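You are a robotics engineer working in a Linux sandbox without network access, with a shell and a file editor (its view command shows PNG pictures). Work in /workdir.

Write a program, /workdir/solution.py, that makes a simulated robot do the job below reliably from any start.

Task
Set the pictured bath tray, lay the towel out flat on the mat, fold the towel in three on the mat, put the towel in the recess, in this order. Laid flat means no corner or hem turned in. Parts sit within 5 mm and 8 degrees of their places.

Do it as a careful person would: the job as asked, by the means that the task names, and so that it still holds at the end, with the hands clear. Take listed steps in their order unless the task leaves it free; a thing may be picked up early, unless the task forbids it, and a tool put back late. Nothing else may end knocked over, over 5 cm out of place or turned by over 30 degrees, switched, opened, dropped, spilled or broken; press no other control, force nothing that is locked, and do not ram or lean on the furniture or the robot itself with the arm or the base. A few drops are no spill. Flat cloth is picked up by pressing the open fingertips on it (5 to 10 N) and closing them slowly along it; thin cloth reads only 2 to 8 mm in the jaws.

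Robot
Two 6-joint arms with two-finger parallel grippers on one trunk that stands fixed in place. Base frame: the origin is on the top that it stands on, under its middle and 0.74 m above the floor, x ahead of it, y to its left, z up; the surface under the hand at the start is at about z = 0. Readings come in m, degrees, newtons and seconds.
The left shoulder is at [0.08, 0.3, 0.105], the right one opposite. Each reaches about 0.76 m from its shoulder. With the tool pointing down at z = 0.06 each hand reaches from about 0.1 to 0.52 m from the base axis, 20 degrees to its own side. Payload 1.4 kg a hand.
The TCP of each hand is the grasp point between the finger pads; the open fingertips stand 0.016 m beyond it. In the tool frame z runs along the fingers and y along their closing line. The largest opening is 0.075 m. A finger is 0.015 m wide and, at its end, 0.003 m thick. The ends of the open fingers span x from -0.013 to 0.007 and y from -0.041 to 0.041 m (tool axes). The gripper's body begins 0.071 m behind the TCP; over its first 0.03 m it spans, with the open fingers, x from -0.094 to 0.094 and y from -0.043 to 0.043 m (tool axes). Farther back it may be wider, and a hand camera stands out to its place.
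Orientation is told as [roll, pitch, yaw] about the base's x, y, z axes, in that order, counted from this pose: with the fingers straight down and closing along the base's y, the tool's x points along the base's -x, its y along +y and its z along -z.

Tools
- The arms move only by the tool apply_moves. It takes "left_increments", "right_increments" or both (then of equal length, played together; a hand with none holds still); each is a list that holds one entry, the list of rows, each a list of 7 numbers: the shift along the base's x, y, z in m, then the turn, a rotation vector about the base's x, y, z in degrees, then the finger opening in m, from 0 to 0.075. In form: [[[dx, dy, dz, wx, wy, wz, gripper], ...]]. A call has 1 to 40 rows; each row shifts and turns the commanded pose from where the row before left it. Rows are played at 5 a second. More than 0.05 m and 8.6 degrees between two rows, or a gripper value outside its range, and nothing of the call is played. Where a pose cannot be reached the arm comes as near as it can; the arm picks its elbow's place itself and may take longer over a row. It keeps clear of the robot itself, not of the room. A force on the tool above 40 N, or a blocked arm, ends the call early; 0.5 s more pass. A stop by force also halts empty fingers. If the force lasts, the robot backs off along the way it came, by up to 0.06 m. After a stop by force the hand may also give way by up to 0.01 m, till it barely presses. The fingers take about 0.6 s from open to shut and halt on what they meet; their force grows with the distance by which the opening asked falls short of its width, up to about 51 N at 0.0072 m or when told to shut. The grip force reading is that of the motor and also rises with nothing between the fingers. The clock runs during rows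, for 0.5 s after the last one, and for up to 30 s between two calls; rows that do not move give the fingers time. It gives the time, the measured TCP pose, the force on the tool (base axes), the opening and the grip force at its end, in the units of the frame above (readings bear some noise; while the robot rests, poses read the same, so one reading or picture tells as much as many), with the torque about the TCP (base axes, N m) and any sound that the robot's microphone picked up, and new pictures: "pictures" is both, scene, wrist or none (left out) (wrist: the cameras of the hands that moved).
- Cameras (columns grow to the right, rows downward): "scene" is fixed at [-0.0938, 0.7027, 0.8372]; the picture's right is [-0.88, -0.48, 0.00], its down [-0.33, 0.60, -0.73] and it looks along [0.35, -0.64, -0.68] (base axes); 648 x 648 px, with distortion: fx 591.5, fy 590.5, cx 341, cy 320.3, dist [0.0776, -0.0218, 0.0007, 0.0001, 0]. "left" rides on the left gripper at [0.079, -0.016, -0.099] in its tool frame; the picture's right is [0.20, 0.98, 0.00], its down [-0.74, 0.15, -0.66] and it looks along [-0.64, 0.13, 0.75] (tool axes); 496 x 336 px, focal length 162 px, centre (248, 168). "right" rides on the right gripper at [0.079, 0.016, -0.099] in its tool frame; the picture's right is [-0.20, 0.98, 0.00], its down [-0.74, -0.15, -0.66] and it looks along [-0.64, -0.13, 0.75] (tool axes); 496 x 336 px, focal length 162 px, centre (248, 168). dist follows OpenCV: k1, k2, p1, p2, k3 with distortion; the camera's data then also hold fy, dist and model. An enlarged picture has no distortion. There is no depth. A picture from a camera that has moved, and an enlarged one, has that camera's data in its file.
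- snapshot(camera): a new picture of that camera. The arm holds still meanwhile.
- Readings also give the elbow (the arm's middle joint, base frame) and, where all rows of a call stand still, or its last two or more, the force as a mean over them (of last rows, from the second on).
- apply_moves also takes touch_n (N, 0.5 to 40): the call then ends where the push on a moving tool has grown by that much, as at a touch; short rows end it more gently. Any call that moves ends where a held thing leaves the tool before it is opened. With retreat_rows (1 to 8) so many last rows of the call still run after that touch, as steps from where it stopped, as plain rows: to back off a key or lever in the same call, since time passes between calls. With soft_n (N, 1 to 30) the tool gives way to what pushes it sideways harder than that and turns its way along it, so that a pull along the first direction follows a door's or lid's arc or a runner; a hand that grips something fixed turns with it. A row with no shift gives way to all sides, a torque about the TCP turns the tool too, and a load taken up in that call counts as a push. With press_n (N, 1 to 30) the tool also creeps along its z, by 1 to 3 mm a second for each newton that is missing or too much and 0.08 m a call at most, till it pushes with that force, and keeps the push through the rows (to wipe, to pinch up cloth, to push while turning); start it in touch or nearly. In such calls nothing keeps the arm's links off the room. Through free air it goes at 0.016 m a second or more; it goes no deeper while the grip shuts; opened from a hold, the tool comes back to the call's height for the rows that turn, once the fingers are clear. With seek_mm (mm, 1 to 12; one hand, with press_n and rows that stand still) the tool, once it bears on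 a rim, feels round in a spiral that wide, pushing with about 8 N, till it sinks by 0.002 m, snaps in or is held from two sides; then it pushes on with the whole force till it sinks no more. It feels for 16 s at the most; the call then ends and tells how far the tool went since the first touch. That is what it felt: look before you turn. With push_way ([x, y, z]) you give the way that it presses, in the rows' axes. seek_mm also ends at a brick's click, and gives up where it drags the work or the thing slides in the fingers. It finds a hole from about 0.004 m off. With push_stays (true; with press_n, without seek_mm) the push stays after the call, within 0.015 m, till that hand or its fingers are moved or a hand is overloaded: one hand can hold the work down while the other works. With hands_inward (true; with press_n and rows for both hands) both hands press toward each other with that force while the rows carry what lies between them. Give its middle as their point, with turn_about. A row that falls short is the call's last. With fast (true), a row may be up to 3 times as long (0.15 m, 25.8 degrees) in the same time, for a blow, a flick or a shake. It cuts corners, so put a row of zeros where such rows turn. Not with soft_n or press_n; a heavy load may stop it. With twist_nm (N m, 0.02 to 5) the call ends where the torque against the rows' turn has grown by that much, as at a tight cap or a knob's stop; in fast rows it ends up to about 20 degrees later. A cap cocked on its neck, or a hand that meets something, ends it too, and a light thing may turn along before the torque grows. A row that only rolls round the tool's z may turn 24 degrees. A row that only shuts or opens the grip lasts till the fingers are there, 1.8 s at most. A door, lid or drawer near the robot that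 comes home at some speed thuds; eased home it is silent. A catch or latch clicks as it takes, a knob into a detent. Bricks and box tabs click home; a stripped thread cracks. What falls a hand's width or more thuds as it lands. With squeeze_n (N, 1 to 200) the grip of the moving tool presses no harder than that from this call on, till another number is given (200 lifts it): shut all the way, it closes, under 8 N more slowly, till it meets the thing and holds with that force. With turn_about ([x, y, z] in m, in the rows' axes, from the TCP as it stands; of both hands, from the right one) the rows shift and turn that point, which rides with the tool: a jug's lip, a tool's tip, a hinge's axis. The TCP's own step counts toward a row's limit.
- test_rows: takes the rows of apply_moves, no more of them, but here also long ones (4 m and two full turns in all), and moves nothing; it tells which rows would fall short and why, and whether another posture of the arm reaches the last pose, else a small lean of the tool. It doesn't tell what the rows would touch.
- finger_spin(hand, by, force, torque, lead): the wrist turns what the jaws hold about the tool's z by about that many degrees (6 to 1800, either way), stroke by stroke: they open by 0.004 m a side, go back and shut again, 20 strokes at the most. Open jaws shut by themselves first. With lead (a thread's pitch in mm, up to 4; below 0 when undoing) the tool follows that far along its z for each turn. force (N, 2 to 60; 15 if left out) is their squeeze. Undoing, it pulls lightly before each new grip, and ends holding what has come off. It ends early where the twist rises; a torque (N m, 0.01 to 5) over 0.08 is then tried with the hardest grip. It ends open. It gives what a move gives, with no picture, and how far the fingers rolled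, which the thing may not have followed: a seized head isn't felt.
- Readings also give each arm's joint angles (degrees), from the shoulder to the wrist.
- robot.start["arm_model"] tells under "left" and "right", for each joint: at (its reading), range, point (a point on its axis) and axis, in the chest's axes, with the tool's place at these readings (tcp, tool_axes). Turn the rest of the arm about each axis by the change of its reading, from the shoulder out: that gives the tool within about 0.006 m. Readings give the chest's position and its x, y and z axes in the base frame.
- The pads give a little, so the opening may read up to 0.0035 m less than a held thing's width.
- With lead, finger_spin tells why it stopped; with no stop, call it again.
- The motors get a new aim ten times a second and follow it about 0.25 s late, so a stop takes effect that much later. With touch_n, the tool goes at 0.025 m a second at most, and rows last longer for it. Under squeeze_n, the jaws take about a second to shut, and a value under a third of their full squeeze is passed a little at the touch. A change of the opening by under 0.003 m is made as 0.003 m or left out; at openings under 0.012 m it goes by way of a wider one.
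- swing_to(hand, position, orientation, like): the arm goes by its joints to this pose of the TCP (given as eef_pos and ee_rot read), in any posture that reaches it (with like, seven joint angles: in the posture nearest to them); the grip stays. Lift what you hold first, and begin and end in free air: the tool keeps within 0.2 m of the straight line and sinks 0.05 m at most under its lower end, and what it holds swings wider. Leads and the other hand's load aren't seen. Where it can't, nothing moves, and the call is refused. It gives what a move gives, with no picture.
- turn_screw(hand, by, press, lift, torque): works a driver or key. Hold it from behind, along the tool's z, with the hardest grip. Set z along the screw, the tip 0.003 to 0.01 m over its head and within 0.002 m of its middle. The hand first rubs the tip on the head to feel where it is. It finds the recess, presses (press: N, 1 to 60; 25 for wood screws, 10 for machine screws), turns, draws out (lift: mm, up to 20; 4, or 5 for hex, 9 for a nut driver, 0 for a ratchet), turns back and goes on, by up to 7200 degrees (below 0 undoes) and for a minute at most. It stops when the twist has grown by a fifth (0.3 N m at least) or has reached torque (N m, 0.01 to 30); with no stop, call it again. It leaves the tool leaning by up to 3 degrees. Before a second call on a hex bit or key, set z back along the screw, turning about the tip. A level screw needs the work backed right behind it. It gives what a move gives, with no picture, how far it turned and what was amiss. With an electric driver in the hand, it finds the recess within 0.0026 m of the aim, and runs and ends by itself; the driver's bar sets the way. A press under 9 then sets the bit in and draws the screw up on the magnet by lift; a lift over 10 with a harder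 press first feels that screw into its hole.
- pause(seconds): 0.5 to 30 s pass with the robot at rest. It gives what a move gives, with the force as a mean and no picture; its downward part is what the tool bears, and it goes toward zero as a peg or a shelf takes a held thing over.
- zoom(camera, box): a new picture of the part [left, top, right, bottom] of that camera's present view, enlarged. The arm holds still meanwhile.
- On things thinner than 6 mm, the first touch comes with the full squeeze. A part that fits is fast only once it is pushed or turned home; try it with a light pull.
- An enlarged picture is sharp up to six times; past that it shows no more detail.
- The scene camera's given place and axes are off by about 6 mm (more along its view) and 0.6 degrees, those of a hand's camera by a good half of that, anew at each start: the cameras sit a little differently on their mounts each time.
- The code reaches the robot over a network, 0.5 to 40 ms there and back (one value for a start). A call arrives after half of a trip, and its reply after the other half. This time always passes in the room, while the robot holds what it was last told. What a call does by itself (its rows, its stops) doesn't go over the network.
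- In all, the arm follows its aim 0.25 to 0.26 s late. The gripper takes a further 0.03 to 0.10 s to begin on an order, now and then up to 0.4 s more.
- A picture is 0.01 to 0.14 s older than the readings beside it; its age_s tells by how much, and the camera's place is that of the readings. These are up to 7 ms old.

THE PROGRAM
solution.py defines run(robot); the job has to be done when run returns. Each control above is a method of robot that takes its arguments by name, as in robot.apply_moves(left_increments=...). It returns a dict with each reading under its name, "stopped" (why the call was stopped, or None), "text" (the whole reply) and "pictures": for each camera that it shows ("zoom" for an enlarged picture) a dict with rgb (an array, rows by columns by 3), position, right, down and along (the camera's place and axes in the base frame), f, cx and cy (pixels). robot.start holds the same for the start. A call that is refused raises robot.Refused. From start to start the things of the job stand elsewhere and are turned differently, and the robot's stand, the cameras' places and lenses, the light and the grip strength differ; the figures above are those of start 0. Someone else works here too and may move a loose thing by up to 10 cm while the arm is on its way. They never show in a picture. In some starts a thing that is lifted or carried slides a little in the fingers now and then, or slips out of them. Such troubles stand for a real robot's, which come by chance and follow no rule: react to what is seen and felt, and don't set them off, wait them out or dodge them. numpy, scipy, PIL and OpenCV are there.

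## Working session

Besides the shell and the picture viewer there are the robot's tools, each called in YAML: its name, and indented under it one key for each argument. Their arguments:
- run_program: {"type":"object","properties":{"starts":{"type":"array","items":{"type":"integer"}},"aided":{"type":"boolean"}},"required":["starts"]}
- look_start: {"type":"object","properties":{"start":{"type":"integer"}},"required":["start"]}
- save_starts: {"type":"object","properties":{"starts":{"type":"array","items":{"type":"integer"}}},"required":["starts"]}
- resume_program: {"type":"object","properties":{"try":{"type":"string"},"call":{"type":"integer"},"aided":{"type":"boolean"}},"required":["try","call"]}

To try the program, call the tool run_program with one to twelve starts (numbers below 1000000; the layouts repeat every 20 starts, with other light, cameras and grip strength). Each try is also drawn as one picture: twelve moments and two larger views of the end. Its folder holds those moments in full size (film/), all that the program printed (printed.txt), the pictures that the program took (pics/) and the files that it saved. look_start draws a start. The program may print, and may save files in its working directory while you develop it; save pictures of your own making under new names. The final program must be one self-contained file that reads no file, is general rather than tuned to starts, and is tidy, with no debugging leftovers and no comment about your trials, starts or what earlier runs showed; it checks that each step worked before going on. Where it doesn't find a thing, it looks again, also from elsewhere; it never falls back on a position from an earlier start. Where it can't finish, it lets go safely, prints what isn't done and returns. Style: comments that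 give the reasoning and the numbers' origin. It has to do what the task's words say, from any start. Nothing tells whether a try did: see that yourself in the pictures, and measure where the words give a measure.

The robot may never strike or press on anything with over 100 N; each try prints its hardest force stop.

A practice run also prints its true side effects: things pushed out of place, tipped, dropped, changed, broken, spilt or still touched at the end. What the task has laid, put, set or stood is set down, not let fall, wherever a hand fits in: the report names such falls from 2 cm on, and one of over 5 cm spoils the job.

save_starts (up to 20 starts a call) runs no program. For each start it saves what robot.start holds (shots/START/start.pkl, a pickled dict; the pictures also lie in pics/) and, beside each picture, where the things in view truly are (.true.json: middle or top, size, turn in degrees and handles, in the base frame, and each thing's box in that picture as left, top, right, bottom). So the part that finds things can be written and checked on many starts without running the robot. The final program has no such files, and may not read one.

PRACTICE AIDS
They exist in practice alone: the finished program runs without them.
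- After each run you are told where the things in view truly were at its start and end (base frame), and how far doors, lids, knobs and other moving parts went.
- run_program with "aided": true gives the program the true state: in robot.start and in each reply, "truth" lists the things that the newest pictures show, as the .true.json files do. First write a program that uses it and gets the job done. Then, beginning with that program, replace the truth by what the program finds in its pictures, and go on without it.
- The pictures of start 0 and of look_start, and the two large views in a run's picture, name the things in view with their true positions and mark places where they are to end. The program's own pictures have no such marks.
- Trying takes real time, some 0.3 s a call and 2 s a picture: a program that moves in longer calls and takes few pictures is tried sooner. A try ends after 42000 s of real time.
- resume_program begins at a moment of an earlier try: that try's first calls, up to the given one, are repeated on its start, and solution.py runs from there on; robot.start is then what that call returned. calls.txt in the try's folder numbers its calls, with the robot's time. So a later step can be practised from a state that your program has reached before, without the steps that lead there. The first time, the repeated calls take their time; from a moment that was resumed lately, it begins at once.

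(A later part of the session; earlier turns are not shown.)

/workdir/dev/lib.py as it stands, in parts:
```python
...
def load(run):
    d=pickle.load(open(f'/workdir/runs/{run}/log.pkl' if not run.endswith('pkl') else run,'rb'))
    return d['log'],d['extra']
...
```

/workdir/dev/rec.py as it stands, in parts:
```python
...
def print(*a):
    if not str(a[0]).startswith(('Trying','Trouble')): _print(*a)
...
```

```bash
cd /workdir; cat src/c_motion.py
```

```text
# ---------------------------------------------------------------- keeping clear

class Room:
    """What the arms must keep clear of."""

    def __init__(self, survey):
        self.survey = survey
        self.things = {}  # the tray's parts by name, as far as they have been found
        self.strangers = np.zeros((0, 4))  # balls round whatever else stands about

    def clearance(self, balls, but=()):
        """The least gap between the balls and the room, leaving out the things named."""
        points, tray = balls[:, :3], self.survey.tray
        local = apply(inverse(tray), points)
        # The scene camera's post rises between the arms.
        gaps = [card_clearance(points, tray), WALL_X - local[:, 0],
                np.hypot(np.maximum(points[:, 0] - 0.05, 0), points[:, 1]) - 0.05]
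        if "table" not in but:
            gaps.append(points[:, 2])
        if "tray" not in but:
            in_recess = (RECESS_HALF - abs(local[:, :2] - [0, RECESS_Y])).min(axis=1)
            gaps.append(np.maximum(solid_distance(abs(local) - np.r_[TRAY_HALF, TRAY_TOP]), in_recess))
        least = (np.min(gaps, axis=0) - balls[:, 3]).min()
        low = balls[points[:, 2] - balls[:, 3] < 0.14]
        if len(low):
            reach = low[:, :3].min(axis=0) - 0.11, low[:, :3].max(axis=0) + 0.11
            for name, thing in self.things.items():
                if name not in but and (thing.middle > reach[0]).all() and (thing.middle < reach[1]).all():
                    least = min(least, (thing.distance(low[:, :3]) - low[:, 3]).min())
            strangers = self.strangers[((self.strangers[:, :3] > reach[0]) & (self.strangers[:, :3] < reach[1])).all(axis=1)]
            if len(strangers):
                least = min(least, ball_gaps(low, strangers).min())
        return float(least)

    def note_strangers(self, views, spots):
        """Put balls round whatever else stands on these spots: what looks colourful from every side.

        White caps and labels pass for table, so such a thing counts as tall as a bottle
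        unless two pictures show bare table through the air above it."""
        tray = self.survey.tray
        known = [thing.corners() for thing in self.things.values()]
        known += [apply(tray, box_corners(*np.outer(TRAY_HALF, (-1, 1)), (0, TRAY_TOP))), apply(tray, CARD)]
        local = apply(inverse(tray), spots)
        free = (inside_rectangle(spots, self.survey.places[:3], TRAY_HALF) < -0.01) & (local[:, 1] < 0)
        spots = spots[free & (card_clearance(spots, tray) > 0.03)]
        points = spots + np.multiply.outer([0.01, 0.055], UP)[:, None]
        witnesses, plain = 0, 0
        for view in (view.without(known) for view in views):
            pixels = view.project(points)
            behind = apply(inverse(tray), view.on_plane(pixels, 0.0))
            shown = view.shows(pixels) & (view.depth(points) > 0.03) & (behind[..., 0] < WALL_X - 0.02)
            colourful = cv2.dilate(view.looks(like_clutter) * (view.hidden < 0.1), np.ones((5, 5)))
            witnesses, plain = witnesses + shown, plain + (shown & (view.sample(pixels, colourful) < 0.3))
        # What was noted earlier stays only where these pictures don't show the place.
        seen = witnesses[0] >= 2
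        stale = cdist(self.strangers[:, :2], spots[seen, :2]).min(axis=1, initial=1) < 0.005
        taken = seen & (plain[0] == 0)
        for thing in self.things.values():
            taken &= thing.distance(points[0]) > 0.012
            stale |= thing.distance(self.strangers[:, :3] * [1, 1, 0]) < 0.012
        self.strangers = self.strangers[~stale]
        for chosen, heights in ((taken, [0.008]), (taken & (plain[1] < 2), [0.03, 0.055, 0.078])):
            cells, counts = np.unique(np.round(spots[chosen, :2] / 0.012), axis=0, return_counts=True)
            balls = [[*(0.012 * cell), height, 0.013] for cell in cells[counts > 2] for height in heights]
            self.strangers = np.vstack([self.strangers, *balls])

    def follow_tray(self, before):
        """What stands on the tray goes with it."""
        change = self.survey.tray @ inverse(before)
        for thing in self.things.values():
            if (abs(apply(inverse(before), thing.middle)[:2]) < TRAY_HALF).all():
                thing.frame = change @ thing.frame


# ---------------------------------------------------------------- moving and looking

def paced(curves, step=0.035, turn=5.5 * DEG):
    """Paths of equal length along curves {arm: share -> posture}, easing in and out.

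    The default steps leave room under a row's limits (0.05 m, 8.6 degrees) for the joints' lag."""
    def posture(curve, share):
        q = curve(share)
        if q is None:
            raise Trouble("a pose on the way is out of reach")
        return q

    shares, costs = np.linspace(0, 1, 13), np.full(12, 1e-6)
    for arm, curve in curves.items():
        tools = [arm.chain(posture(curve, share))[0] for share in shares]
        costs = np.maximum(costs, [max(norm(b[:3, 3] - a[:3, 3]) / step, norm(rotvec(b[:3, :3] @ a[:3, :3].T)) / turn)
                                   for a, b in zip(tools, tools[1:])])
    count = math.ceil(costs.sum() + (1.5 if costs.sum() > 0.3 else 0))
    rows = np.arange(count) + 0.5
    speeds = np.minimum(1, np.minimum(rows / 1.2, (count - rows) / 1.8))
    shares = np.interp(np.cumsum(speeds) / speeds.sum(), np.r_[0, np.cumsum(costs)] / costs.sum(), shares)
    return {arm: [posture(curve, share) for share in shares] for arm, curve in curves.items()}


def straight(arm, goal, start=None):
    """The curve that takes the hand along a straight line."""
    start = arm.hand() if start is None else start
    return lambda share: arm.solve(between(start, goal, share), margin=0.0)


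def tips_at(place, axes):
    """The pose with the middle of the fingertips at this place."""
    return pose(place - TIP * axes[:, 2], axes)


def tips_of(tool):
    return apply(tool, [0, 0, TIP])


def bearing_edge(tilt):
    """The point of the fingertips (tool frame) that bears on a level top; a lean brings their edge down."""
    return np.array([0.006 * np.clip(tilt / (14 * DEG), -1, 1), 0, TIP])


def leaning(arm, tool, strict=False):
    """The posture for a pose, with the fingers leant about their tips as little as reach needs:
    outward when far or high, inward when close to the arm's foot.

    If no lean leaves the usual room, it gives the one that leaves most, or None when strict."""
    tips = tips_of(tool)

    @functools.cache
    def leant(angle):  # 1 degree of a joint counts as 2 mm
        q = arm.solve(tips_at(tips, rot(angle * level(arm.bearing(tips) - 90 * DEG)) @ tool[:3, :3]), 0.0)
        return (-math.inf, q) if q is None else (min(arm.own_gap(q, PINCH), 0.115 * arm.leeway(q)), q)

    angles = np.radians(sorted(range(-48, 84, 6), key=abs))
    angle = next((angle for angle in angles if leant(angle)[0] > 0), None)
    if angle is None and strict:
        return None
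    if angle is None:
        angle = max(angles, key=lambda angle: leant(angle)[0])
    for step in np.radians([3, 1.5, 0.75, 0.4, 0.2]) if angle else ():
        angle = max((angle - step, angle, angle + step), key=lambda angle: (min(leant(angle)[0], 0), -abs(angle)))
    return leant(angle)[1]


def through(arm, poses):
    """The curve on which the fingertips go straight from each pose to the next."""
    def posture(share):
        k = min(int(share * (len(poses) - 1)), len(poses) - 2)
        part, (a, b) = share * (len(poses) - 1) - k, poses[k:k + 2]
        return leaning(arm, tips_at(tips_of(a) + part * (tips_of(b) - tips_of(a)), between(a, b, part)[:3, :3]))
    return posture


def by_joints(start, goal):
    return lambda share: start + share * (goal - start)


def persistent(move):
    """A move that is cut short is planned anew from where it ended, with the command then better known."""
    @functools.wraps(move)
    def repeated(*arguments, **options):
        for _ in range(2):
            with contextlib.suppress(CutShort):
                return move(*arguments, **options)
        return move(*arguments, **options)
    return repeated


class Rig:
    """Both arms with their cameras, and what is known of the room."""

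    def __init__(self, robot):
        self.robot = robot
        self.arms = self.left, self.right = [Arm(name, robot.start) for name in ("left", "right")]
        self.survey = self.room = None
        self.casts = {arm: [] for arm in self.arms}
        self.lookouts = {arm: self.list_lookouts(arm) for arm in self.arms}

    def other(self, arm):
        return self.left if arm is self.right else self.right

    def call(self, control, **arguments):
        try:
            return getattr(self.robot, control)(**arguments)
        except self.robot.Refused as refusal:
            raise Trouble(f"the robot refused {control}: {refusal}") from refusal

    def move(self, paths, grips=None, rest=0, **options):
        """Run paths {arm: postures}, with openings {arm: one a row}, and then so many rows of rest."""
        grips = {arm: list((grips or {}).get(arm, [arm.grip])) for arm in paths}
        count = max(len(rows) for rows in [*paths.values(), *grips.values()]) + rest
        commands = {arm: arm.aims(path) for arm, path in paths.items()}
        for arm in paths:
            commands[arm] += commands[arm][-1:] * (count + 1 - len(commands[arm]))
            grips[arm] += grips[arm][-1:] * (count - len(grips[arm]))
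        row = 0
        while row < count:  # halve the rows that reversing joints have made too long
            steps = np.array([arm.rows(commands[arm][row:row + 2], [0])[0] for arm in paths])
            if max(np.linalg.norm(steps[:, :3], axis=1) / 0.049) < 1 > max(np.linalg.norm(steps[:, 3:6], axis=1) / 8.4):
                row += 1
                continue
            for arm in paths:
                commands[arm].insert(row + 1, (commands[arm][row] + commands[arm][row + 1]) / 2)
                grips[arm].insert(row, grips[arm][row])
            count += 1
        for first in range(0, count, 40):
            rows = {arm: arm.rows(commands[arm][first:first + 41], grips[arm][first:first + 40]) for arm in paths}
            before = {arm: arm.q for arm in paths}
            reply = self.call("apply_moves", **options,
                              **{arm.name + "_increments": [np.array(rows[arm]).tolist()] for arm in paths})
            for arm in self.arms:
                arm.read(reply)
            # A pose that the robot cannot take ends the call without counting as a stop.
            short = any(float(way) > 0.003 for way in re.findall(r"short by ([\d.]+) m", reply["text"]))
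            for arm in paths:
                arm.grip = rows[arm][-1][6]
                known = not (reply["stopped"] or short or "press_n" in options)
                arm.anchor(before[arm], commands[arm][first:first + 41] if known else None)
                if short and re.search(arm.name + r" hand out of reach[^\n]*would meet", reply["text"]):
                    arm.margin = min(arm.margin + 0.005, 0.015)
                if arm.q[2] < 18 * DEG:
                    self.unbend(arm)
            if reply["stopped"]:
                raise Trouble(f"a move was {reply['stopped']}")
            if short:
                note('CUT', re.findall(r"(\w+) hand out of reach[^\n]*?\((row[^\n]*?m) and", reply["text"]))
                raise CutShort("a move was cut short")

    def unbend(self, arm):
        """Rows are poses, and a nearly straight arm may answer them by bending its elbow the wrong way."""
        q = leaning(arm, arm.hand())
        if q is not None:
            tool, like = arm.chain(q)[0], np.zeros(7)
            like[arm.used] = q / DEG
            angles = Rotation.from_matrix(tool[:3, :3] @ tool_axes(0).T).as_euler("xyz", degrees=True)
            arm.read(self.call("swing_to", hand=arm.name, position=tool[:3, 3].tolist(),
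                               orientation=angles.tolist(), like=like.tolist()))
            arm.command = q
            note('UNBEND', arm.name, arm.q / DEG, q / DEG)

    def set_grip(self, widths, rest=0, **options):
        self.move({arm: [] for arm in widths}, {arm: [width] for arm, width in widths.items()}, rest, **options)

    @persistent
    def slide(self, goals, step=0.035, rest=0, **options):
        """Take the hands {arm: pose} there along straight lines."""
        self.move(paced({arm: straight(arm, goal) for arm, goal in goals.items()}, step), rest=rest, **options)

    def sweep(self, keys, step=0.03, grips=None):
        """Take the fingertips through poses {arm: [pose, ...]}, leaning the hands as reach needs."""
        lead = next(iter(keys))
        way = np.array([tips_of(tool) for tool in (lead.hand(), *keys[lead])])

        @persistent
        def go_on(legs=np.linalg.norm(np.diff(way, axis=0), axis=1)):
            ranges = np.linalg.norm(way - tips_of(lead.hand()), axis=1)
            passed = np.argmin(ranges[:-1] + ranges[1:] - legs)  # it is on the leg that needs no detour
            self.move(paced({arm: through(arm, [arm.hand(), *poses[passed:]]) for arm, poses in keys.items()}, step), grips)

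        go_on()

    def settle(self, goals, within, force=math.inf):
        """Work off what friction has left of the way to the poses, unless a hand meets this force."""
        for _ in range(3):
            off = {arm: arm.solve(goal, margin=0.0) for arm, goal in goals.items()
                   if norm(arm.hand()[:3, 3] - goal[:3, 3]) > within and arm.force < force}
            off = {arm: by_joints(arm.q, q) for arm, q in off.items() if q is not None}
            if off:
                with contextlib.suppress(CutShort):
                    self.move(paced(off), rest=1)

    def gap(self, arm, q, width=None, load=(), beside=None, near=(), daring=0.0):
        """The arm's clearance in a posture, also from its own foot and the other arm.

        `load` are points that ride with the tool, `beside` is the other arm's posture, `near` names
        what fingers and load are meant to come close to, and `daring` is added to the gap from the foot."""
        tool, other, links = arm.hand(q), self.other(arm), arm.links_as_balls(q)
        width = arm.width if width is None else width
        fingers = as_balls(apply(tool, np.vstack([fingers_skin(width), *load])))
        body = np.vstack([as_balls(apply(tool, BODY_SKIN)), links])
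        to_other = ball_gaps(np.vstack([fingers, body]), other.bulk(other.q if beside is None else beside)).min()
        # The guard keeps the arms up to 20 mm farther apart than these balls do.
        return min(self.room.clearance(fingers, near), self.room.clearance(body), arm.own_gap(q, width) + daring,
                   to_other - 0.022 - arm.margin)

    def route(self, arm, goal, **options):
        """Postures to pass on the way to a goal, and the least clearance on that way."""
        def raised(q, lift, angle):  # leaning the upper arm back raises the hand and draws it in
            return leaning(arm, shifted(arm.hand(q), lift * UP)) if lift else q - [0, angle * DEG, 0, 0, 0, 0]

        def usable(q):  # with the wrist over the foot, the least error in a pose swings the whole arm round
            return q is not None and arm.solve(arm.hand(q)) is not None and (arm.chain(q)[1][4] - arm.foot) @ level(q[0]) > 0.1

        def consider(vias):
            stops, gaps = [arm.q, *filter(usable, vias), goal], []
            for a, b in zip(stops, stops[1:]):
                for share in np.linspace(0, 1, 2 + int(abs(b - a).max() / (4 * DEG))):
                    gaps.append(self.gap(arm, a + share * (b - a), **options))
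                    if gaps[-1] <= best[1]:
                        return best
            return stops, min(gaps)

        # Near its ends a way cannot be clearer than the ends themselves.
        at_ends, best = min(self.gap(arm, q, **options) for q in (arm.q, goal)), (None, -math.inf)
        for lift, up, down in ((0, 0, 0), (0, 0, 12), (0, 12, 0), (0, 15, 15), (0.06, 1, 1), (0, 30, 30),
                               (0.12, 1, 1), (0, 45, 45)):
            if best[1] < min(0.025, at_ends - 0.003):
                best = consider([raised(q, lift, angle) for q, angle in ((arm.q, up), (goal, down)) if angle])
        # Where the way leads round something rather than over it, its stops are varied at random.
        for shake in np.random.default_rng(0).normal(0, 9 * DEG, (120, 2, 6)):
            if best[1] < min(0.012, at_ends - 0.003):
                vias = best[0][1:-1] or [(arm.q + goal) / 2]
                best = consider([via + step for via, step in zip(vias, shake)])
        return best[0], best[1] - min(0.0, at_ends)

    @persistent
    def travel(self, arm, goal, grip=None, rest=0, **options):
        """Go to a posture through free air."""
        stops, least = self.route(arm, goal, width=max(arm.width, grip or 0), **options)
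        if least < -0.003:
            raise Trouble(f"the {arm.name} arm has no clear way")
        path = [q for a, b in zip(stops, stops[1:]) for q in paced({arm: by_joints(a, b)})[arm]]
        # The fingers wait till the hand has left whatever it stood over.
        self.move({arm: path}, None if grip is None else {arm: [arm.grip] * (len(path) // 2) + [grip] * 3}, rest)

    def low_route(self, arm, goal, load):
        """Postures that take a load to a goal close above the table, round tall things rather than over them.

        An A* search on a 14 mm lattice about the direct way, backward, since the goal is the tighter
        end. None if it finds nothing."""
        ends = np.array([arm.hand(q)[:3, 3] for q in (goal, arm.q)])
        count = 2 + int(max(norm(ends[1] - ends[0]) / 0.016, abs(goal - arm.q).max() / (7 * DEG)))
        tools = [arm.hand(q) for q in np.linspace(goal, arm.q, count + 1)]
        feet = np.array([apply(tool, load)[:, 2].min() for tool in tools])
        heights, aside = np.linspace(feet[0], feet[-1], count + 1), np.cross(UP, unit((ends[1] - ends[0]) * [1, 1, 0]))
        lowest = min(feet[0], feet[-1], 0.03) - 0.004  # flat cartons, which are hard to see, are 2 cm high

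        @functools.cache
        def stop(k, side, lift):  # its posture, and the cost of a step to it: height, and a gap under 2 cm
            height = heights[k] + 0.014 * lift
            q = arm.solve(shifted(tools[k], 0.014 * side * aside + (height - feet[k]) * UP))
            gap = -1 if q is None or height < lowest else self.gap(arm, q, load=[load], near=("table",))
            return (q, max(height / 0.04, 1) + 40 * max(1 - gap / 0.02, 0) ** 2) if gap > 0 else None

        queue, done = [(0.0, 0.0, ((0, 0, 0),))], set()
        while queue and len(done) < 2500:
            _, cost, way = heapq.heappop(queue)
            if way[-1] == (count, 0, 0):
                return [arm.q, *(stop(*node)[0] for node in way[-2:0:-1]), goal]
            if way[-1] not in done:
                done.add(way[-1])
                for step in itertools.product((0, 1), (-1, 0, 1), (-1, 0, 1)):
                    node = k, side, lift = tuple(a + b for a, b in zip(way[-1], step))
                    if node not in done and k <= count and stop(*node):
                        total = cost + math.hypot(*step) * stop(*node)[1]
                        heapq.heappush(queue, (total + 1.3 * math.hypot(count - k, side, lift), total, (*way, node)))
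        return None

    @persistent
    def carry(self, arm, goal, load):
        """Carry a load low and at a moderate pace: what slips out from a height bounces and rolls away."""
        stops = self.low_route(arm, goal, load)
        if stops is None:
            return self.travel(arm, goal, rest=1, load=[load], near=("table",))
        way = make_interp_spline(np.linspace(0, 1, len(stops)), stops, k=1)
        self.move(paced({arm: way}, step=0.024), rest=1)

    @persistent
    def travel_together(self, goals, grip=None):
        """Take one or both arms to postures {arm: goal}, at once where that way is clear."""
        if len(goals) == 2:
            paths = paced({arm: by_joints(arm.q, goal) for arm, goal in goals.items()})
            if all(self.gap(arm, q, FULL_OPEN, beside=beside) > 0.015
                   for arm in goals for q, beside in zip(paths[arm], paths[self.other(arm)])):
                return self.move(paths, None if grip is None else {arm: [grip] for arm in goals})
        for arm in sorted(goals, key=lambda arm: -self.route(arm, goals[arm])[1]):
            self.travel(arm, goals[arm], grip)

    def view(self, arm, picture):
        """A hand camera's picture, with both arms masked out."""
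        view = View(picture, arm.camera(), self.casts[arm])
        for solid in hand_solids(arm.width):
            view.hide(apply(arm.hand(), solid))
        other = self.other(arm)
        view.hide_balls(np.vstack([other.bulk(other.q), arm.links_as_balls(arm.q)[6:], other.base, arm.base]))
        return view

    def look(self, arm, covers=()):
        """A picture from where the hand is; if it shows tray or mat, it also feeds the calibration.

        `covers` are convex solids that may hide these, besides the room's things and the towel."""
        picture = self.call("snapshot", camera=arm.name)["pictures"][arm.name]
        arm.read_pose(camera_pose(picture) @ inverse(arm.mount), arm.q)  # the arm may have crept on
        view = self.view(arm, picture)
        if self.survey:
            clear = view.without([*covers, *(thing.corners() for thing in self.room.things.values())])
            clear.hidden[cv2.dilate(view.looks(like_towel), np.ones((5, 5))) > 0.5] = 1
            before = self.survey.tray
            view.frame, view.fitted = self.survey.locate(clear, arm, arm.q)
            self.room.follow_tray(before)
        return view

    def look_closer(self, arm, view, points):
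        """An enlargement of the part of the last picture that holds these points."""
        pixels = view.project(points)
        low, high = pixels.min(axis=0), pixels.max(axis=0)
        size = view.size * np.clip(((high - low) / view.size).max(), 1 / 5, 1)
        corner = np.clip((low + high - size) / 2, 0, view.size - size)
        reply = self.call("zoom", camera=arm.name, box=[int(edge) for edge in (*corner, *(corner + size))])
        return self.view(arm, reply["pictures"]["zoom"]).at(view.frame)

    @staticmethod
    def list_lookouts(arm):
        """Postures with the hand above everything on the table, and their cameras' poses."""
        grid = itertools.product([0], (-25, -10, 5, 20, 35, 50), (40, 58, 76, 94, 112), (30, 55, 80),
                                 (40, 65, 90, 115, 140), (-110, -75, -40, 0, 40, 75, 110))
        postures = np.radians(list(grid))
        tools = np.array([arm.chain(q)[0] for q in postures])
        cameras = tools @ arm.mount
        keep = (np.minimum(tools[:, 2, 3], cameras[:, 2, 3]) > 0.145) & (cameras[:, 2, 2] < -0.3)
        return postures[keep], cameras[keep]

    def lookout(self, arm, points, distance, elevation, earlier=()):
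        """The posture that best shows the points: from about this distance and elevation,
        from other sides than the earlier views, and without a long way to go."""
        postures, cameras = self.lookouts[arm]
        blank = View({"rgb": np.zeros((336, 496, 3)), "f": 162, "cx": 248, "cy": 168}, arm.mount)
        for solid in hand_solids(AJAR):
            blank.hide(solid, 0.008)
        blank = blank.at(np.eye(4))
        options, scores = [], []
        for swing in arm.bearing(points.mean(axis=0)) + np.radians(np.arange(-60, 61, 15)):
            frames = pose(arm.foot, rot(swing * UP)) @ pose(-arm.foot) @ cameras
            sights = points - frames[:, None, :3, 3]
            ranges = np.linalg.norm(sights, axis=2)
            pixels = blank.project(sights @ frames[:, :3, :3])
            shown = blank.shows(pixels) * above(np.minimum(pixels, blank.size - pixels).min(axis=2), 14, 8)
            worth = shown * np.exp(-((np.arcsin(-sights[..., 2] / ranges) - elevation) / (35 * DEG)) ** 2
                                   - (np.log(ranges / distance) / 0.8) ** 2)
            novelty = 1.0
            for view in earlier:
                old = (points - view.eye) / np.linalg.norm(points - view.eye, axis=1, keepdims=True)
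                parallax = np.linalg.norm(sights / ranges[..., None] - old, axis=2)
                novelty = np.where(view.shows(view.project(points)), 0.6 * np.minimum(novelty, parallax / 0.6 + 0.05), novelty)
            options.append(postures + [arm.signs[0] * swing, 0, 0, 0, 0, 0])
            scores.append((worth * novelty).mean(axis=1) * shown.mean(axis=1)
                          * np.exp(-0.12 * abs(options[-1] - arm.q).max(axis=1)))
        options, scores, other = np.vstack(options), np.concatenate(scores), self.other(arm)
        best = (0.0, None)
        for k in np.argsort(-scores)[:400]:
            if scores[k] <= best[0]:
                break
            if self.gap(arm, options[k], FULL_OPEN) > 0.035:
                rays = points + np.linspace(0.1, 1, 12)[:, None, None] * (arm.camera(options[k])[:3, 3] - points)
                blocked = (card_clearance(rays, self.survey.tray) < 0).any(axis=0)
                arms = np.vstack([other.bulk(other.q), arm.links_as_balls(options[k])[6:]])
                blocked |= (ball_gaps(as_balls(rays.reshape(-1, 3)), arms) < 0.005).reshape(12, len(points), -1).any(axis=(0, 2))
                score = scores[k] * (1 - blocked.mean()) ** 3
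                if score > best[0] and self.route(arm, options[k])[1] > -0.002:
                    best = (score, k)
        if best[1] is None:
            raise Trouble(f"the {arm.name} arm has no place to look from")
        return options[best[1]]

    def look_at(self, arm, points, distance, elevation, earlier=()):
        self.travel(arm, self.lookout(arm, points, distance, elevation, earlier), AJAR, rest=1)
        return self.look(arm)


# The cameras look down from 0.47 m in these postures (degrees), with the hands above the card.
OVERVIEW = {"left": (12, -10, 76, 80, 65, 110), "right": (45, -10, 76, 80, 115, -110)}


def find_workplace(rig):
    """Find tray and mat, and calibrate both arms against them."""
    rig.move(paced({arm: by_joints(arm.q, arm.q - np.radians([0, 25, 0, 0, 0, 0])) for arm in rig.arms}))
    views = []
    for outward_turn in (0, 30, 60):
        goals = {arm: np.radians(OVERVIEW[arm.name]) - [outward_turn * DEG, 0, 0, 0, 0, 0] for arm in rig.arms}
        rig.move(paced({arm: by_joints(arm.q, q) for arm, q in goals.items()}), rest=1)
        scene = rig.call("snapshot", camera="scene")["pictures"]["scene"]
        views += [View(scene, camera_pose(scene))] + [rig.look(arm) for arm in rig.arms]
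        tray = find_rectangle(views, like_wood, TRAY_HALF, TRAY_TOP)
        mat = find_rectangle(views, like_mat, np.full(2, MAT_HALF), 0.0)
        if tray is None or mat is None:
            continue
        survey = Survey(rig.arms, tray, mat)
        if any([survey.locate(view.at(arm.camera()), arm, arm.q)[1] for arm, view in zip(rig.arms, views[-2:])]):
            rig.survey, rig.room = survey, Room(survey)
            return
    raise Trouble("tray and mat were not found")


def calibrate(rig, arm, points):
    """Look at points on tray or mat from three sides in working postures."""
    views = []
    for _ in range(6):
        views.append(rig.look_at(arm, points, 0.22, 55 * DEG, views))
        if sum(view.fitted for view in views) == 3:
            return
    raise Trouble(f"the {arm.name} camera does not recognise tray or mat")
```

```bash
cd /workdir; cat src/a_geometry.py | sed -n 95,354p
```

```text
def heading(vector):
    return math.atan2(vector[1], vector[0])


def level(angle):
    return np.array([math.cos(angle), math.sin(angle), 0.0])


def wrap(angle, period=2 * math.pi):
    return (angle + period / 2) % period - period / 2


def tool_axes(yaw, tilt=0.0, toward=None):
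    """Fingers down, turned by yaw, then leant by tilt so that they point toward a heading."""
    toward = yaw if toward is None else toward
    return rot(tilt * level(toward - 90 * DEG)) @ rot(yaw * UP) @ np.diag([-1.0, 1.0, -1.0])


def box_corners(xs, ys, zs):
    return np.array(list(itertools.product(xs, ys, zs)), float)


def solid_distance(gaps):
    """Signed distance to a solid from the gaps to its pairs of faces (last axis)."""
    return np.linalg.norm(np.maximum(gaps, 0), axis=-1) + np.minimum(gaps.max(axis=-1), 0)


def hand_solids(width):
    """Convex parts of the hand in the tool frame: two wedge fingers and the body.

    Tip and body sizes are from the robot's description, the wedges from its pictures."""
    wedge = np.vstack([box_corners((-0.008, 0.007), (0, 0.003), (TIP,)),
                       box_corners((-0.085, 0.007), (0, 0.022), (-0.062, -0.075))])
    fingers = [(wedge + [0, width / 2, 0]) * [1, side, 1] for side in (-1, 1)]
    return fingers + [box_corners((-0.09, -0.003), (-0.043, 0.043), (-0.064, -0.1))]


# Points about 1 cm apart on these solids: on a finger whose inner face is y = 0, and on the body.
FINGER_SKIN = np.array([(x, y, TIP - 0.078 * share) for share in np.linspace(0, 1, 9)
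                        for x in np.linspace(-0.008 - 0.077 * share, 0.007, 2 + round(7 * share))
                        for y in (0, 0.003 + 0.019 * share)])
BODY_SKIN = box_corners(np.linspace(-0.09, -0.003, 7), np.linspace(-0.043, 0.043, 7), (-0.064, -0.095))


def fingers_skin(width):
    finger = FINGER_SKIN + [0, width / 2, 0]
    return np.vstack([finger, finger * [1, -1, 1]])


def as_balls(points):
    return np.column_stack([points, np.zeros(len(points))])


def ball_gaps(balls, others):
    return cdist(balls[:, :3], others[:, :3]) - others[:, 3] - balls[:, 3:]


# ---------------------------------------------------------------- the arm

class Arm:
    """One arm: base yaw, three pitches, wrist yaw and roll.

    Joint vectors are motor angles. `error` holds what the calibration has learnt of how the
    real arm differs from them, so `hand` and `solve` deal in true poses."""

    # With these motor angles the upper arm stands upright and the tool points along +x.
    STRAIGHT = np.radians([0, 0, 90, 0, 90, 0])
    AXES = np.array([[0, 0, 1], [0, 1, 0], [0, 1, 0], [0, 1, 0], [0, 0, 1], [1, 0, 0]], float)
    # One sigma of the unknowns: joint zeros (the description's 2 to 6 degrees), sag per N m
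    # of four joints, the camera's seat (shift, turn) and the arm's foot (shift, lean).
    ERROR_SIGMA = np.r_[[2.5 * DEG] * 6, np.radians([0.3, 0.3, 1.0, 1.0]),
                        [0.0035] * 3, [0.4 * DEG] * 3, [0.0015] * 3, [0.2 * DEG] * 2]

    def __init__(self, name, start):
        self.name = name
        model = start["arm_model"][name]
        self.used = [i for i, axis in enumerate(model["axis"]) if any(axis)]
        self.limits = np.radians(model["range"])[self.used]
        frame, points, axes = pose(start["chest position"]), [], []
        for i, angle in zip(self.used, self.STRAIGHT):
            axis, point = unit(model["axis"][i]), np.array(model["point"][i])
            points.append(apply(frame, point))
            axes.append(frame[:3, :3] @ axis)
            turn = rot(axis * (angle - model["at"][i] * DEG))
            frame = frame @ pose(point - turn @ point, turn)
        self.signs = np.sign(np.sum(np.array(axes) * self.AXES, axis=1))
        points[4] = points[5] = np.array([points[4][0], points[0][1], points[5][2]])  # where both axes cross
        self.foot = points[0]
        self.base = np.array([[*self.foot[:2], z, 0.052] for z in (0.03, 0.1)])  # as balls
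        self.plate = np.array([[self.foot[0], self.foot[1] + y, z, 0.035]
                               for y in np.linspace(-0.08, 0.08, 7) for z in (0.015, 0.048)])
        self.links = np.diff(points + [apply(frame, model["tcp"])], axis=0) * [1, 0, 1]
        self.error = np.zeros(len(self.ERROR_SIGMA))
        self.margin = 0.0  # extra room from the robot's own parts, once its guard has stopped the arm
        # Friction stops each joint about this far short of its command.
        self.lag = np.radians([0.28, 0.68, 0.83, 0.5, 0.38, 0.6])
        self.read(start)
        self.command = self.q.copy()
        self.grip = min(self.width, FULL_OPEN)
        self.mount = inverse(self.chain(self.q)[0]) @ camera_pose(start["pictures"][name])

    def read(self, reply):
        axes = Rotation.from_euler("xyz", reply[self.name + "_ee_rot"], degrees=True).as_matrix()
        self.read_pose(pose(reply[self.name + "_eef_pos"], axes @ tool_axes(0)),
                       np.radians(reply[self.name + "_joint angles"])[self.used])
        self.width, self.force = reply[self.name + "_gripper_width"], norm(reply[self.name + "_ft_force"])

    def read_pose(self, tool, rough):
        """Poses are read ten times finer than the joints, so the angles are taken from them."""
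        fine = self.unchain(tool)
        self.q = fine if fine is not None and np.abs(fine - rough).max() < 2 * DEG else rough

    def chain(self, q):
        """Tool pose, joint points and joint axes of a perfect arm."""
        axes, place, points, hinges = np.eye(3), self.foot, [], []
        for axis, link, sign, angle in zip(self.AXES, self.links, self.signs, q - self.STRAIGHT):
            points.append(place)
            hinges.append(sign * axes @ axis)
            axes = axes @ rot(axis * sign * angle)
            place = place + axes @ link
        tool = axes @ np.array([[0, 0, 1.0], [0, 1, 0], [-1, 0, 0]])
        return pose(place, tool), np.array(points), np.array(hinges)

    def unchain(self, tool):
        """The inverse of `chain` with the elbow up, or None."""
        wrist = apply(tool, [self.links[5][2], 0, -self.links[5][0]]) - self.foot
        swing = heading(wrist)
        along, across, up = rot(-swing * UP) @ tool[:3, 2]
        pitch, yaw = math.atan2(-up, along), math.asin(np.clip(across, -1, 1))
        r = math.hypot(*wrist[:2]) - self.links[0][0] - self.links[3][0] * math.cos(pitch)
        z = wrist[2] - self.links[0][2] + self.links[3][0] * math.sin(pitch)
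        upper, fore = norm(self.links[1]), norm(self.links[2])
        cosine = (r * r + z * z - upper * upper - fore * fore) / (2 * upper * fore)
        if abs(cosine) > 1:
            return None
        bend = math.acos(cosine)
        shoulder = math.atan2(r, z) - math.atan2(fore * math.sin(bend), upper + fore * cosine)
        elbow = bend - math.atan2(self.links[2][0], self.links[2][2])
        closing = (rot(swing * UP) @ rot([0, pitch, 0]) @ rot(yaw * UP)).T @ tool[:3, 1]
        angles = [swing, shoulder, elbow, wrap(pitch - shoulder - elbow), yaw,
                  math.atan2(closing[2], closing[1])]
        return self.STRAIGHT + self.signs * angles

    def load(self, q):
        """Rough gravity torque (N m) on the three pitches and the wrist yaw; sag grows with it."""
        _, shoulder, elbow, wrist, yaw, _ = (q - self.STRAIGHT) * self.signs
        pitch = shoulder + elbow + wrist
        hand = 1.5 * math.cos(pitch) * math.cos(yaw)
        fore = hand + 5.0 * math.cos(shoulder + elbow - 0.24)
        return np.array([fore + 8.3 * math.sin(shoulder), fore, hand,
                         -self.signs[4] * math.sin(pitch) * math.sin(yaw)])

    def slip(self, q):
        """True joint angles less the motors' angles."""
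        return self.error[:6] + np.r_[0, self.error[6:10] * self.load(q), 0]

    def stand(self):
        """Shift and lean of the whole arm about its foot."""
        lean = rot(np.r_[self.error[19:21], 0])
        return pose(self.foot + self.error[16:19] - lean @ self.foot, lean)

    def hand(self, q=None):
        q = self.q if q is None else q
        return self.stand() @ self.chain(q + self.slip(q))[0]

    def camera(self, q=None):
        return self.hand(q) @ nudged(self.mount, self.error[10:16])

    def camera_slopes(self, q):
        """How the camera shifts and turns with each entry of `error`."""
        tool, points, hinges = self.chain(q + self.slip(q))
        eye = apply(tool, self.mount[:3, 3])
        joints = np.vstack([np.cross(hinges, eye - points).T, hinges.T])
        lean = np.vstack([np.cross(np.eye(3)[:2], eye - self.foot).T, np.eye(3)[:, :2]])
        return np.hstack([joints, joints[:, 1:5] * self.load(q), np.kron(np.eye(2), tool[:3, :3]),
                          np.eye(6)[:, :3], lean])

    def solve(self, tool, margin=2.5 * DEG):
        """Motor angles that put the real hand at this pose, or None."""
        true = self.unchain(inverse(self.stand()) @ tool)
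        if true is None:
            return None
        q = true - self.slip(true - self.slip(true))
        # A nearly straight elbow (14 degrees) makes the joints race, so it counts as a limit.
        inside = (q > self.limits[:, 0] + margin).all() and (q < self.limits[:, 1] - margin).all()
        return q if inside and q[2] > 28 * DEG else None

    def bearing(self, place):
        return heading(np.asarray(place[:2]) - self.foot[:2])

    def links_as_balls(self, q):
        """Balls (x, y, z, radius) round the camera with its stalk, the motors and the links."""
        tool, joints, hinges = self.chain(q + self.slip(q))
        eye = self.mount[:3, 3]
        local = [[*(eye + [0.003, 0, -0.004]), 0.019], [*(eye * [0.65, 1, 1.08]), 0.012],
                 [*(eye * [0.3, 1, 1.08]), 0.012], [-0.044, 0, -0.125, 0.04]]
        balls = [[*apply(tool, ball[:3]), ball[3]] for ball in local]
        balls += [[*joints[4], 0.04], [*(joints[4] + 0.06 * self.signs[4] * hinges[4]), 0.037]]
        for a, b in zip(joints[1:3], joints[2:4]):
            balls += [[*(a + share * (b - a)), 0.048] for share in (0.25, 0.5, 0.75, 1)]
        return np.array(balls)

    def own_gap(self, q, width):
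        """How far the hand is from being stopped at its own foot or upper arm by the robot's guard.

        The guard goes by the motors' angles. These balls fit what `test_rows` tells of it to about 8 mm."""
        tool, (foot, shoulder, elbow, *_), _ = self.chain(q)
        hand = np.vstack([as_balls(apply(tool, np.vstack([fingers_skin(width), BODY_SKIN]))),
                          [*apply(tool, self.mount[:3, 3] + [0.005, 0, -0.053]), 0.016],
                          [*apply(tool, [-0.044, 0, -0.125]), 0.055]])
        own = [[*(foot + (shoulder - foot) * [1.1, 1.1, 0.8]), 0.045]]
        own += [[*(shoulder + share * (elbow - shoulder)), 0.053] for share in np.linspace(0.2, 1, 9)]
        return ball_gaps(hand, np.vstack([self.plate, own])).min() - 0.003 - self.margin

    def leeway(self, q):
        """How far the joints are from where the arm's errors would bring them to their ends.

        A nearly straight elbow magnifies these errors, so it gets much more room."""
        return min((np.minimum(q - self.limits[:, 0], self.limits[:, 1] - q) - 5 * DEG).min(), (q[2] - 42 * DEG) / 3)

    def bulk(self, q):
        """The whole arm as a few balls."""
        hand = apply(self.hand(q), [[-0.005, 0, -0.01], [-0.045, 0, -0.075]])
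        return np.vstack([np.column_stack([hand, [0.045, 0.068]]), self.links_as_balls(q)])

    def aims(self, path):
        """Commands for a path of postures: each joint is sent past its aim by its friction's lag."""
        place, commands = self.q, [self.command]
        for q in path:
            moves = abs(q - place) > 0.06 * DEG
            commands.append(np.where(moves, q + self.lag * np.sign(q - place), commands[-1]))
            place = np.where(moves, q, place)
        return commands

    def anchor(self, before, commands):
        """Infer the standing command from where the joints came to rest, as it cannot be read.

        A joint that was last sent one way lags on that side; without known commands (after
        a stop or a press) its own movement tells the side."""
        if commands is None:
            side = np.where(abs(self.q - before) > 0.15 * DEG, np.sign(self.q - before), 0)
        else:
            side = np.zeros(6)
            for step in np.diff(commands, axis=0):
                side = np.where(step != 0, np.sign(step), side)
        self.command = self.q + np.where(side != 0, side * self.lag, np.clip(self.command - before, -self.lag, self.lag))

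    def rows(self, commands, grips):
        tools = [self.chain(q)[0] for q in commands]
        return [[*(b[:3, 3] - a[:3, 3]), *(rotvec(b[:3, :3] @ a[:3, :3].T) / DEG), grip]
                for a, b, grip in zip(tools, tools[1:], grips)]


def camera_pose(picture):
    u, _, v = np.linalg.svd(np.array([picture["right"], picture["down"], picture["along"]]).T)
    return pose(picture["position"], u @ v)
```

```bash
cd /workdir/dev; cat lib.py | head -60; cat > t117.py <<'EOF'
import pickle,sys,numpy as np
np.set_printoptions(precision=3,suppress=True,linewidth=200)
L=pickle.load(open('/workdir/runs/027_start78/log.pkl','rb'))['log']
for i in list(range(180,198)):
    n,kw,d,_=L[i]
    if n=='apply_moves':
        print(i,[ (k[0],len(v[0])) for k,v in kw.items() if k.endswith('increments')],'L',np.array(d['left_eef_pos']),np.array(d['left_joint angles']).round(),'R',np.array(d['right_eef_pos']),np.array(d['right_joint angles']).round(),d['stopped'])
    else: print(i,n)
print(L[184][2]['text'][:900]); print(L[191][2]['text'][:700])
EOF
python3 t117.py
```

```text
import sys,glob,json,pickle,os,time
import numpy as np,cv2
for _f in sorted(glob.glob('/workdir/src/*.py')): exec(compile(open(_f).read(),_f,'exec'))
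np.set_printoptions(precision=3,suppress=True,linewidth=170)
def start(i): return pickle.load(open(f'/workdir/shots/{i}/start.pkl','rb'))
def truth0(i):
    T={}
    for c in ['scene','left','right']:
        for t in json.load(open(f'/workdir/shots/{i}/pics/000_{c}.true.json'))['things']: T[t['name']]=t
    return T
def loadpic(path):
    c=json.load(open(path+'.json'));c['rgb']=cv2.imread(path+'.png')[...,::-1].copy();return c
def dots(view,pts,k=2,col=(255,0,0),im=None):
    if im is None: im=cv2.resize(view.rgb[...,::-1],None,fx=k,fy=k,interpolation=cv2.INTER_CUBIC)
    for u,v in np.clip(pts,-99,9999)*k: cv2.circle(im,(int(u),int(v)),1,col,-1)
    return im
def tile(ims,cols,out='/workdir/v/s.png'):
    h=max(i.shape[0] for i in ims);w=max(i.shape[1] for i in ims);rows=-(-len(ims)//cols);c=np.zeros((rows*h,cols*w,3),np.uint8)
    for k,i in enumerate(ims): c[k//cols*h:k//cols*h+i.shape[0],k%cols*w:k%cols*w+i.shape[1]]=i
    cv2.imwrite(out,c)
def label(im,t):
    im=np.ascontiguousarray(im);cv2.putText(im,t,(3,13),0,.45,(0,0,0),3);cv2.putText(im,t,(3,13),0,.45,(0,255,255),1);return im
def load(run):
    d=pickle.load(open(f'/workdir/runs/{run}/log.pkl' if not run.endswith('pkl') else run,'rb'))
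    return d['log'],d['extra']
def unpack(rep):
    rep=dict(rep);rep['pictures']={c:dict(p,rgb=cv2.imdecode(np.frombuffer(p['rgb'],np.uint8),1)[...,::-1].copy()) for c,p in rep['pictures'].items()};return rep
class Stub:
    def snapshot(s,camera): return s.rep
    def zoom(s,**k): return s.rep
def walk(run):
    """redo the calibration along a log; yields (index, arm, view, is_zoom, truth, rig)"""
    log,_=load(run);st=Stub();st.start=unpack(log[0][2]);rig=Rig(st);truth={};views=[];last={}
    for k,(name,kw,rep,wall) in enumerate(log):
        for t in rep.get('truth') or []: truth[t['name']]=dict(t,seen=k)
        if 'left_ee_rot' in rep:
            for a in rig.arms:a.read(rep)
        if name not in('snapshot','zoom'): continue
        st.rep=rep=unpack(rep)
        if kw['camera']=='scene':
            p=list(rep['pictures'].values())[0];views.append(View(p,camera_pose(p)));yield k,None,views[-1],name=='zoom',truth,rig;continue
        arm=getattr(rig,kw['camera'])
        if name=='zoom':
            v=rig.view(arm,rep['pictures']['zoom']).at(last[arm].frame);v.fitted=last[arm].fitted;yield k,arm,v,True,truth,rig;continue
        v=last[arm]=rig.look(arm)
        if rig.survey is None:
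            views.append(v)
            if arm is rig.right:
                tray=find_rectangle(views,like_wood,TRAY_HALF,TRAY_TOP);mat=find_rectangle(views,like_mat,np.full(2,MAT_HALF),0.0)
                rig.survey=Survey(rig.arms,tray,mat);rig.room=Room(rig.survey)
                for a,w in zip(rig.arms,views[-2:]):
                    w=w.at(a.camera());w.frame,w.fitted=rig.survey.locate(w,a,a.q);last[a]=w;yield k,a,w,False,truth,rig
        else: yield k,arm,v,False,truth,rig
def to_est(rig,truth):
    """transform from the true base frame to the survey's frame (through the tray)"""
    rec=truth['recess'];return rig.survey.tray@inverse(flat_pose(rec['top'][0],rec['top'][1],(rec['yaw']+90)*DEG)@pose([0,-RECESS_Y,0]))
def overlay(v,rig,k=1):
    P=np.vstack([apply(rig.survey.tray,np.vstack([TRAY_RIM,TRAY_HOLLOWS])[:,:3]),apply(rig.survey.mat,MAT_RIM[:,:3])]);P=P[v.depth(P)>.02][::2]
    im=cv2.resize(v.rgb[...,::-1],None,fx=k,fy=k,interpolation=cv2.INTER_CUBIC)
    for u,w in np.clip(v.project(P),-9,9999)*k:
180 [('l', 2), ('r', 2)] L [ 0.464 -0.072  0.026] [ 40.  54.   0.  50.  51.  76. -20.] R [ 0.248 -0.055  0.026] [ 44.   9.   0. 119.  53.  88. 111.] None
181 [('l', 10), ('r', 10)] L [ 0.466 -0.074  0.022] [ 40.  52.   0.  55.  46.  76. -20.] R [ 0.247 -0.056  0.021] [ 44.   9.   0. 120.  52.  88. 111.] None
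182 [('l', 5), ('r', 5)] L [ 0.457 -0.083  0.022] [ 42.  49.   0.  61.  41.  77. -19.] R [ 0.266 -0.047  0.021] [ 42.  12.   0. 116.  52.  88. 110.] None
183 [('l', 4), ('r', 4)] L [ 0.45  -0.082  0.038] [ 42.  49.   0.  57.  47.  77. -19.] R [ 0.261 -0.054  0.036] [ 42.  12.   0. 113.  58.  88. 110.] None
184 [('l', 5), ('r', 5)] L [ 0.451 -0.088  0.048] [ 43.  54.   0.  44.  56.  80. -19.] R [ 0.264 -0.053  0.046] [ 43.  11.   0. 111.  60.  90. 111.] stopped in row 4 (left hand): the arm was blocked (arm near the other arm); the commanded pose is now the measured one
185 [('l', 4), ('r', 4)] L [ 0.448 -0.092  0.043] [ 46.  54.   0.  45.  55.  88. -17.] R [ 0.261 -0.054  0.026] [ 44.  12.   0. 114.  56.  91. 111.] None
186 [('l', 2)] L [ 0.45  -0.091  0.043] [ 46.  54.   0.  45.  55.  88. -17.] R [ 0.261 -0.054  0.026] [ 44.  12.   0. 114.  56.  91. 111.] None
187 [('l', 3)] L [ 0.452 -0.093  0.057] [ 46.  54.   0.  44.  56.  88. -17.] R [ 0.261 -0.054  0.026] [ 44.  12.   0. 114.  56.  91. 111.] None
188 [('l', 5)] L [ 0.452 -0.091  0.141] [ 46.  46.   0.  41.  59.  89. -17.] R [ 0.261 -0.054  0.026] [ 44.  12.   0. 114.  56.  91. 111.] None
189 [('r', 2)] L [ 0.451 -0.091  0.142] [ 46.  46.   0.  40.  59.  89. -17.] R [ 0.26  -0.055  0.023] [ 44.  12.   0. 114.  56.  91. 111.] None
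190 [('r', 4)] L [ 0.451 -0.091  0.142] [ 46.  46.   0.  40.  59.  89. -17.] R [ 0.262 -0.055  0.051] [ 43.  10.   0. 110.  62.  91. 111.] None
191 [('r', 5)] L [ 0.451 -0.091  0.143] [ 46.  46.   0.  40.  59.  89. -17.] R [ 0.264 -0.056  0.115] [ 43.   8.   0.  98.  76.  91. 110.] None
192 [('r', 3)] L [ 0.451 -0.091  0.143] [ 46.  46.   0.  40.  59.  89. -17.] R [ 0.262 -0.057  0.115] [ 43.   8.   0.  98.  76.  91. 110.] None
193 [('r', 3)] L [ 0.451 -0.091  0.143] [ 46.  46.   0.  40.  59.  89. -17.] R [ 0.262 -0.057  0.116] [ 43.   8.   0.  98.  76.  91. 110.] None
194 [('r', 19)] L [ 0.451 -0.091  0.143] [ 46.  46.   0.  40.  59.  89. -17.] R [ 0.262 -0.057  0.116] [ 43.   8.   0.  98.  76.  91. 110.] None
195 [('r', 19)] L [ 0.451 -0.091  0.143] [ 46.  46.   0.  40.  59.  89. -17.] R [ 0.262 -0.057  0.116] [ 43.   8.   0.  98.  76.  91. 110.] None
196 [('r', 19)] L [ 0.451 -0.091  0.144] [ 46.  46.   0.  40.  59.  89. -17.] R [ 0.262 -0.057  0.116] [ 43.   8.   0.  98.  76.  91. 110.] None
197 [('r', 2)] L [ 0.451 -0.091  0.144] [ 46.  46.   0.  40.  59.  89. -17.] R [ 0.262 -0.057  0.116] [ 43.   8.   0.  98.  76.  91. 110.] None
time_s: 352.3
left_eef_pos: [0.4511, -0.0879, 0.0484]
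left_ee_rot: [-0.8, -27.1, -64.0]
left_ft_force: [3.6, -2.9, 1.2]
left_ft_torque: [0.02, 0.04, 0.04]
left_gripper_width: 0.0037
left_grasp_force: 34.0
left_joint angles: [43.2, 54.3, 0.0, 43.9, 56.4, 79.9, -18.7]
left_elbow: [0.231, 0.1389, 0.2592]
right_eef_pos: [0.2641, -0.0535, 0.046]
right_ee_rot: [-1.8, -1.0, -67.6]
right_ft_force: [0.8, 0.6, 0.8]
right_ft_torque: [-0.06, 0.04, 0.01]
right_gripper_width: 0.0067
right_grasp_force: 30.6
right_joint angles: [43.2, 11.0, 0.0, 110.6, 60.4, 90.3, 110.8]
right_elbow: [0.1111, -0.252, 0.364]
left joints allow a turn about the tool's z of: [20.0, -140.0]
right joints allow a turn about the tool's z of: [0.0, -30.0]
chest position: [-0.0003, 0.0001, 0.105]
chest axes: [[1.0, 0.0, 0.0], [0.0, 1.0, 0.0], [0.0, 0.0, 1.0]]
stops so far: 1
stopped in row 4 (left hand): the arm was blocked (arm 
time_s: 361.5
left_eef_pos: [0.4514, -0.0907, 0.1428]
left_ee_rot: [10.2, -33.5, -66.2]
left_ft_force: [-1.4, 2.0, -2.3]
left_ft_torque: [-0.02, -0.02, -0.06]
left_gripper_width: 0.0335
left_grasp_force: 0.1
left_joint angles: [45.9, 45.9, 0.0, 40.4, 58.9, 88.7, -16.9]
left_elbow: [0.2061, 0.1489, 0.2888]
right_eef_pos: [0.2636, -0.0561, 0.1154]
right_ee_rot: [-1.5, -1.6, -67.1]
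right_ft_force: [-0.3, -1.0, -2.1]
right_ft_torque: [0.04, -0.02, 0.01]
right_gripper_width: 0.0338
right_grasp_force: 0.0
right_joint angles: [43.2, 7.9, 0.0, 98.1, 76.0, 91.0, 110.4]
right_elbow: [0.1013, -0.2621, 0.3669]
right hand out of reach, approached as far as the arm can: row 4 (row 4: the arm would meet th
```

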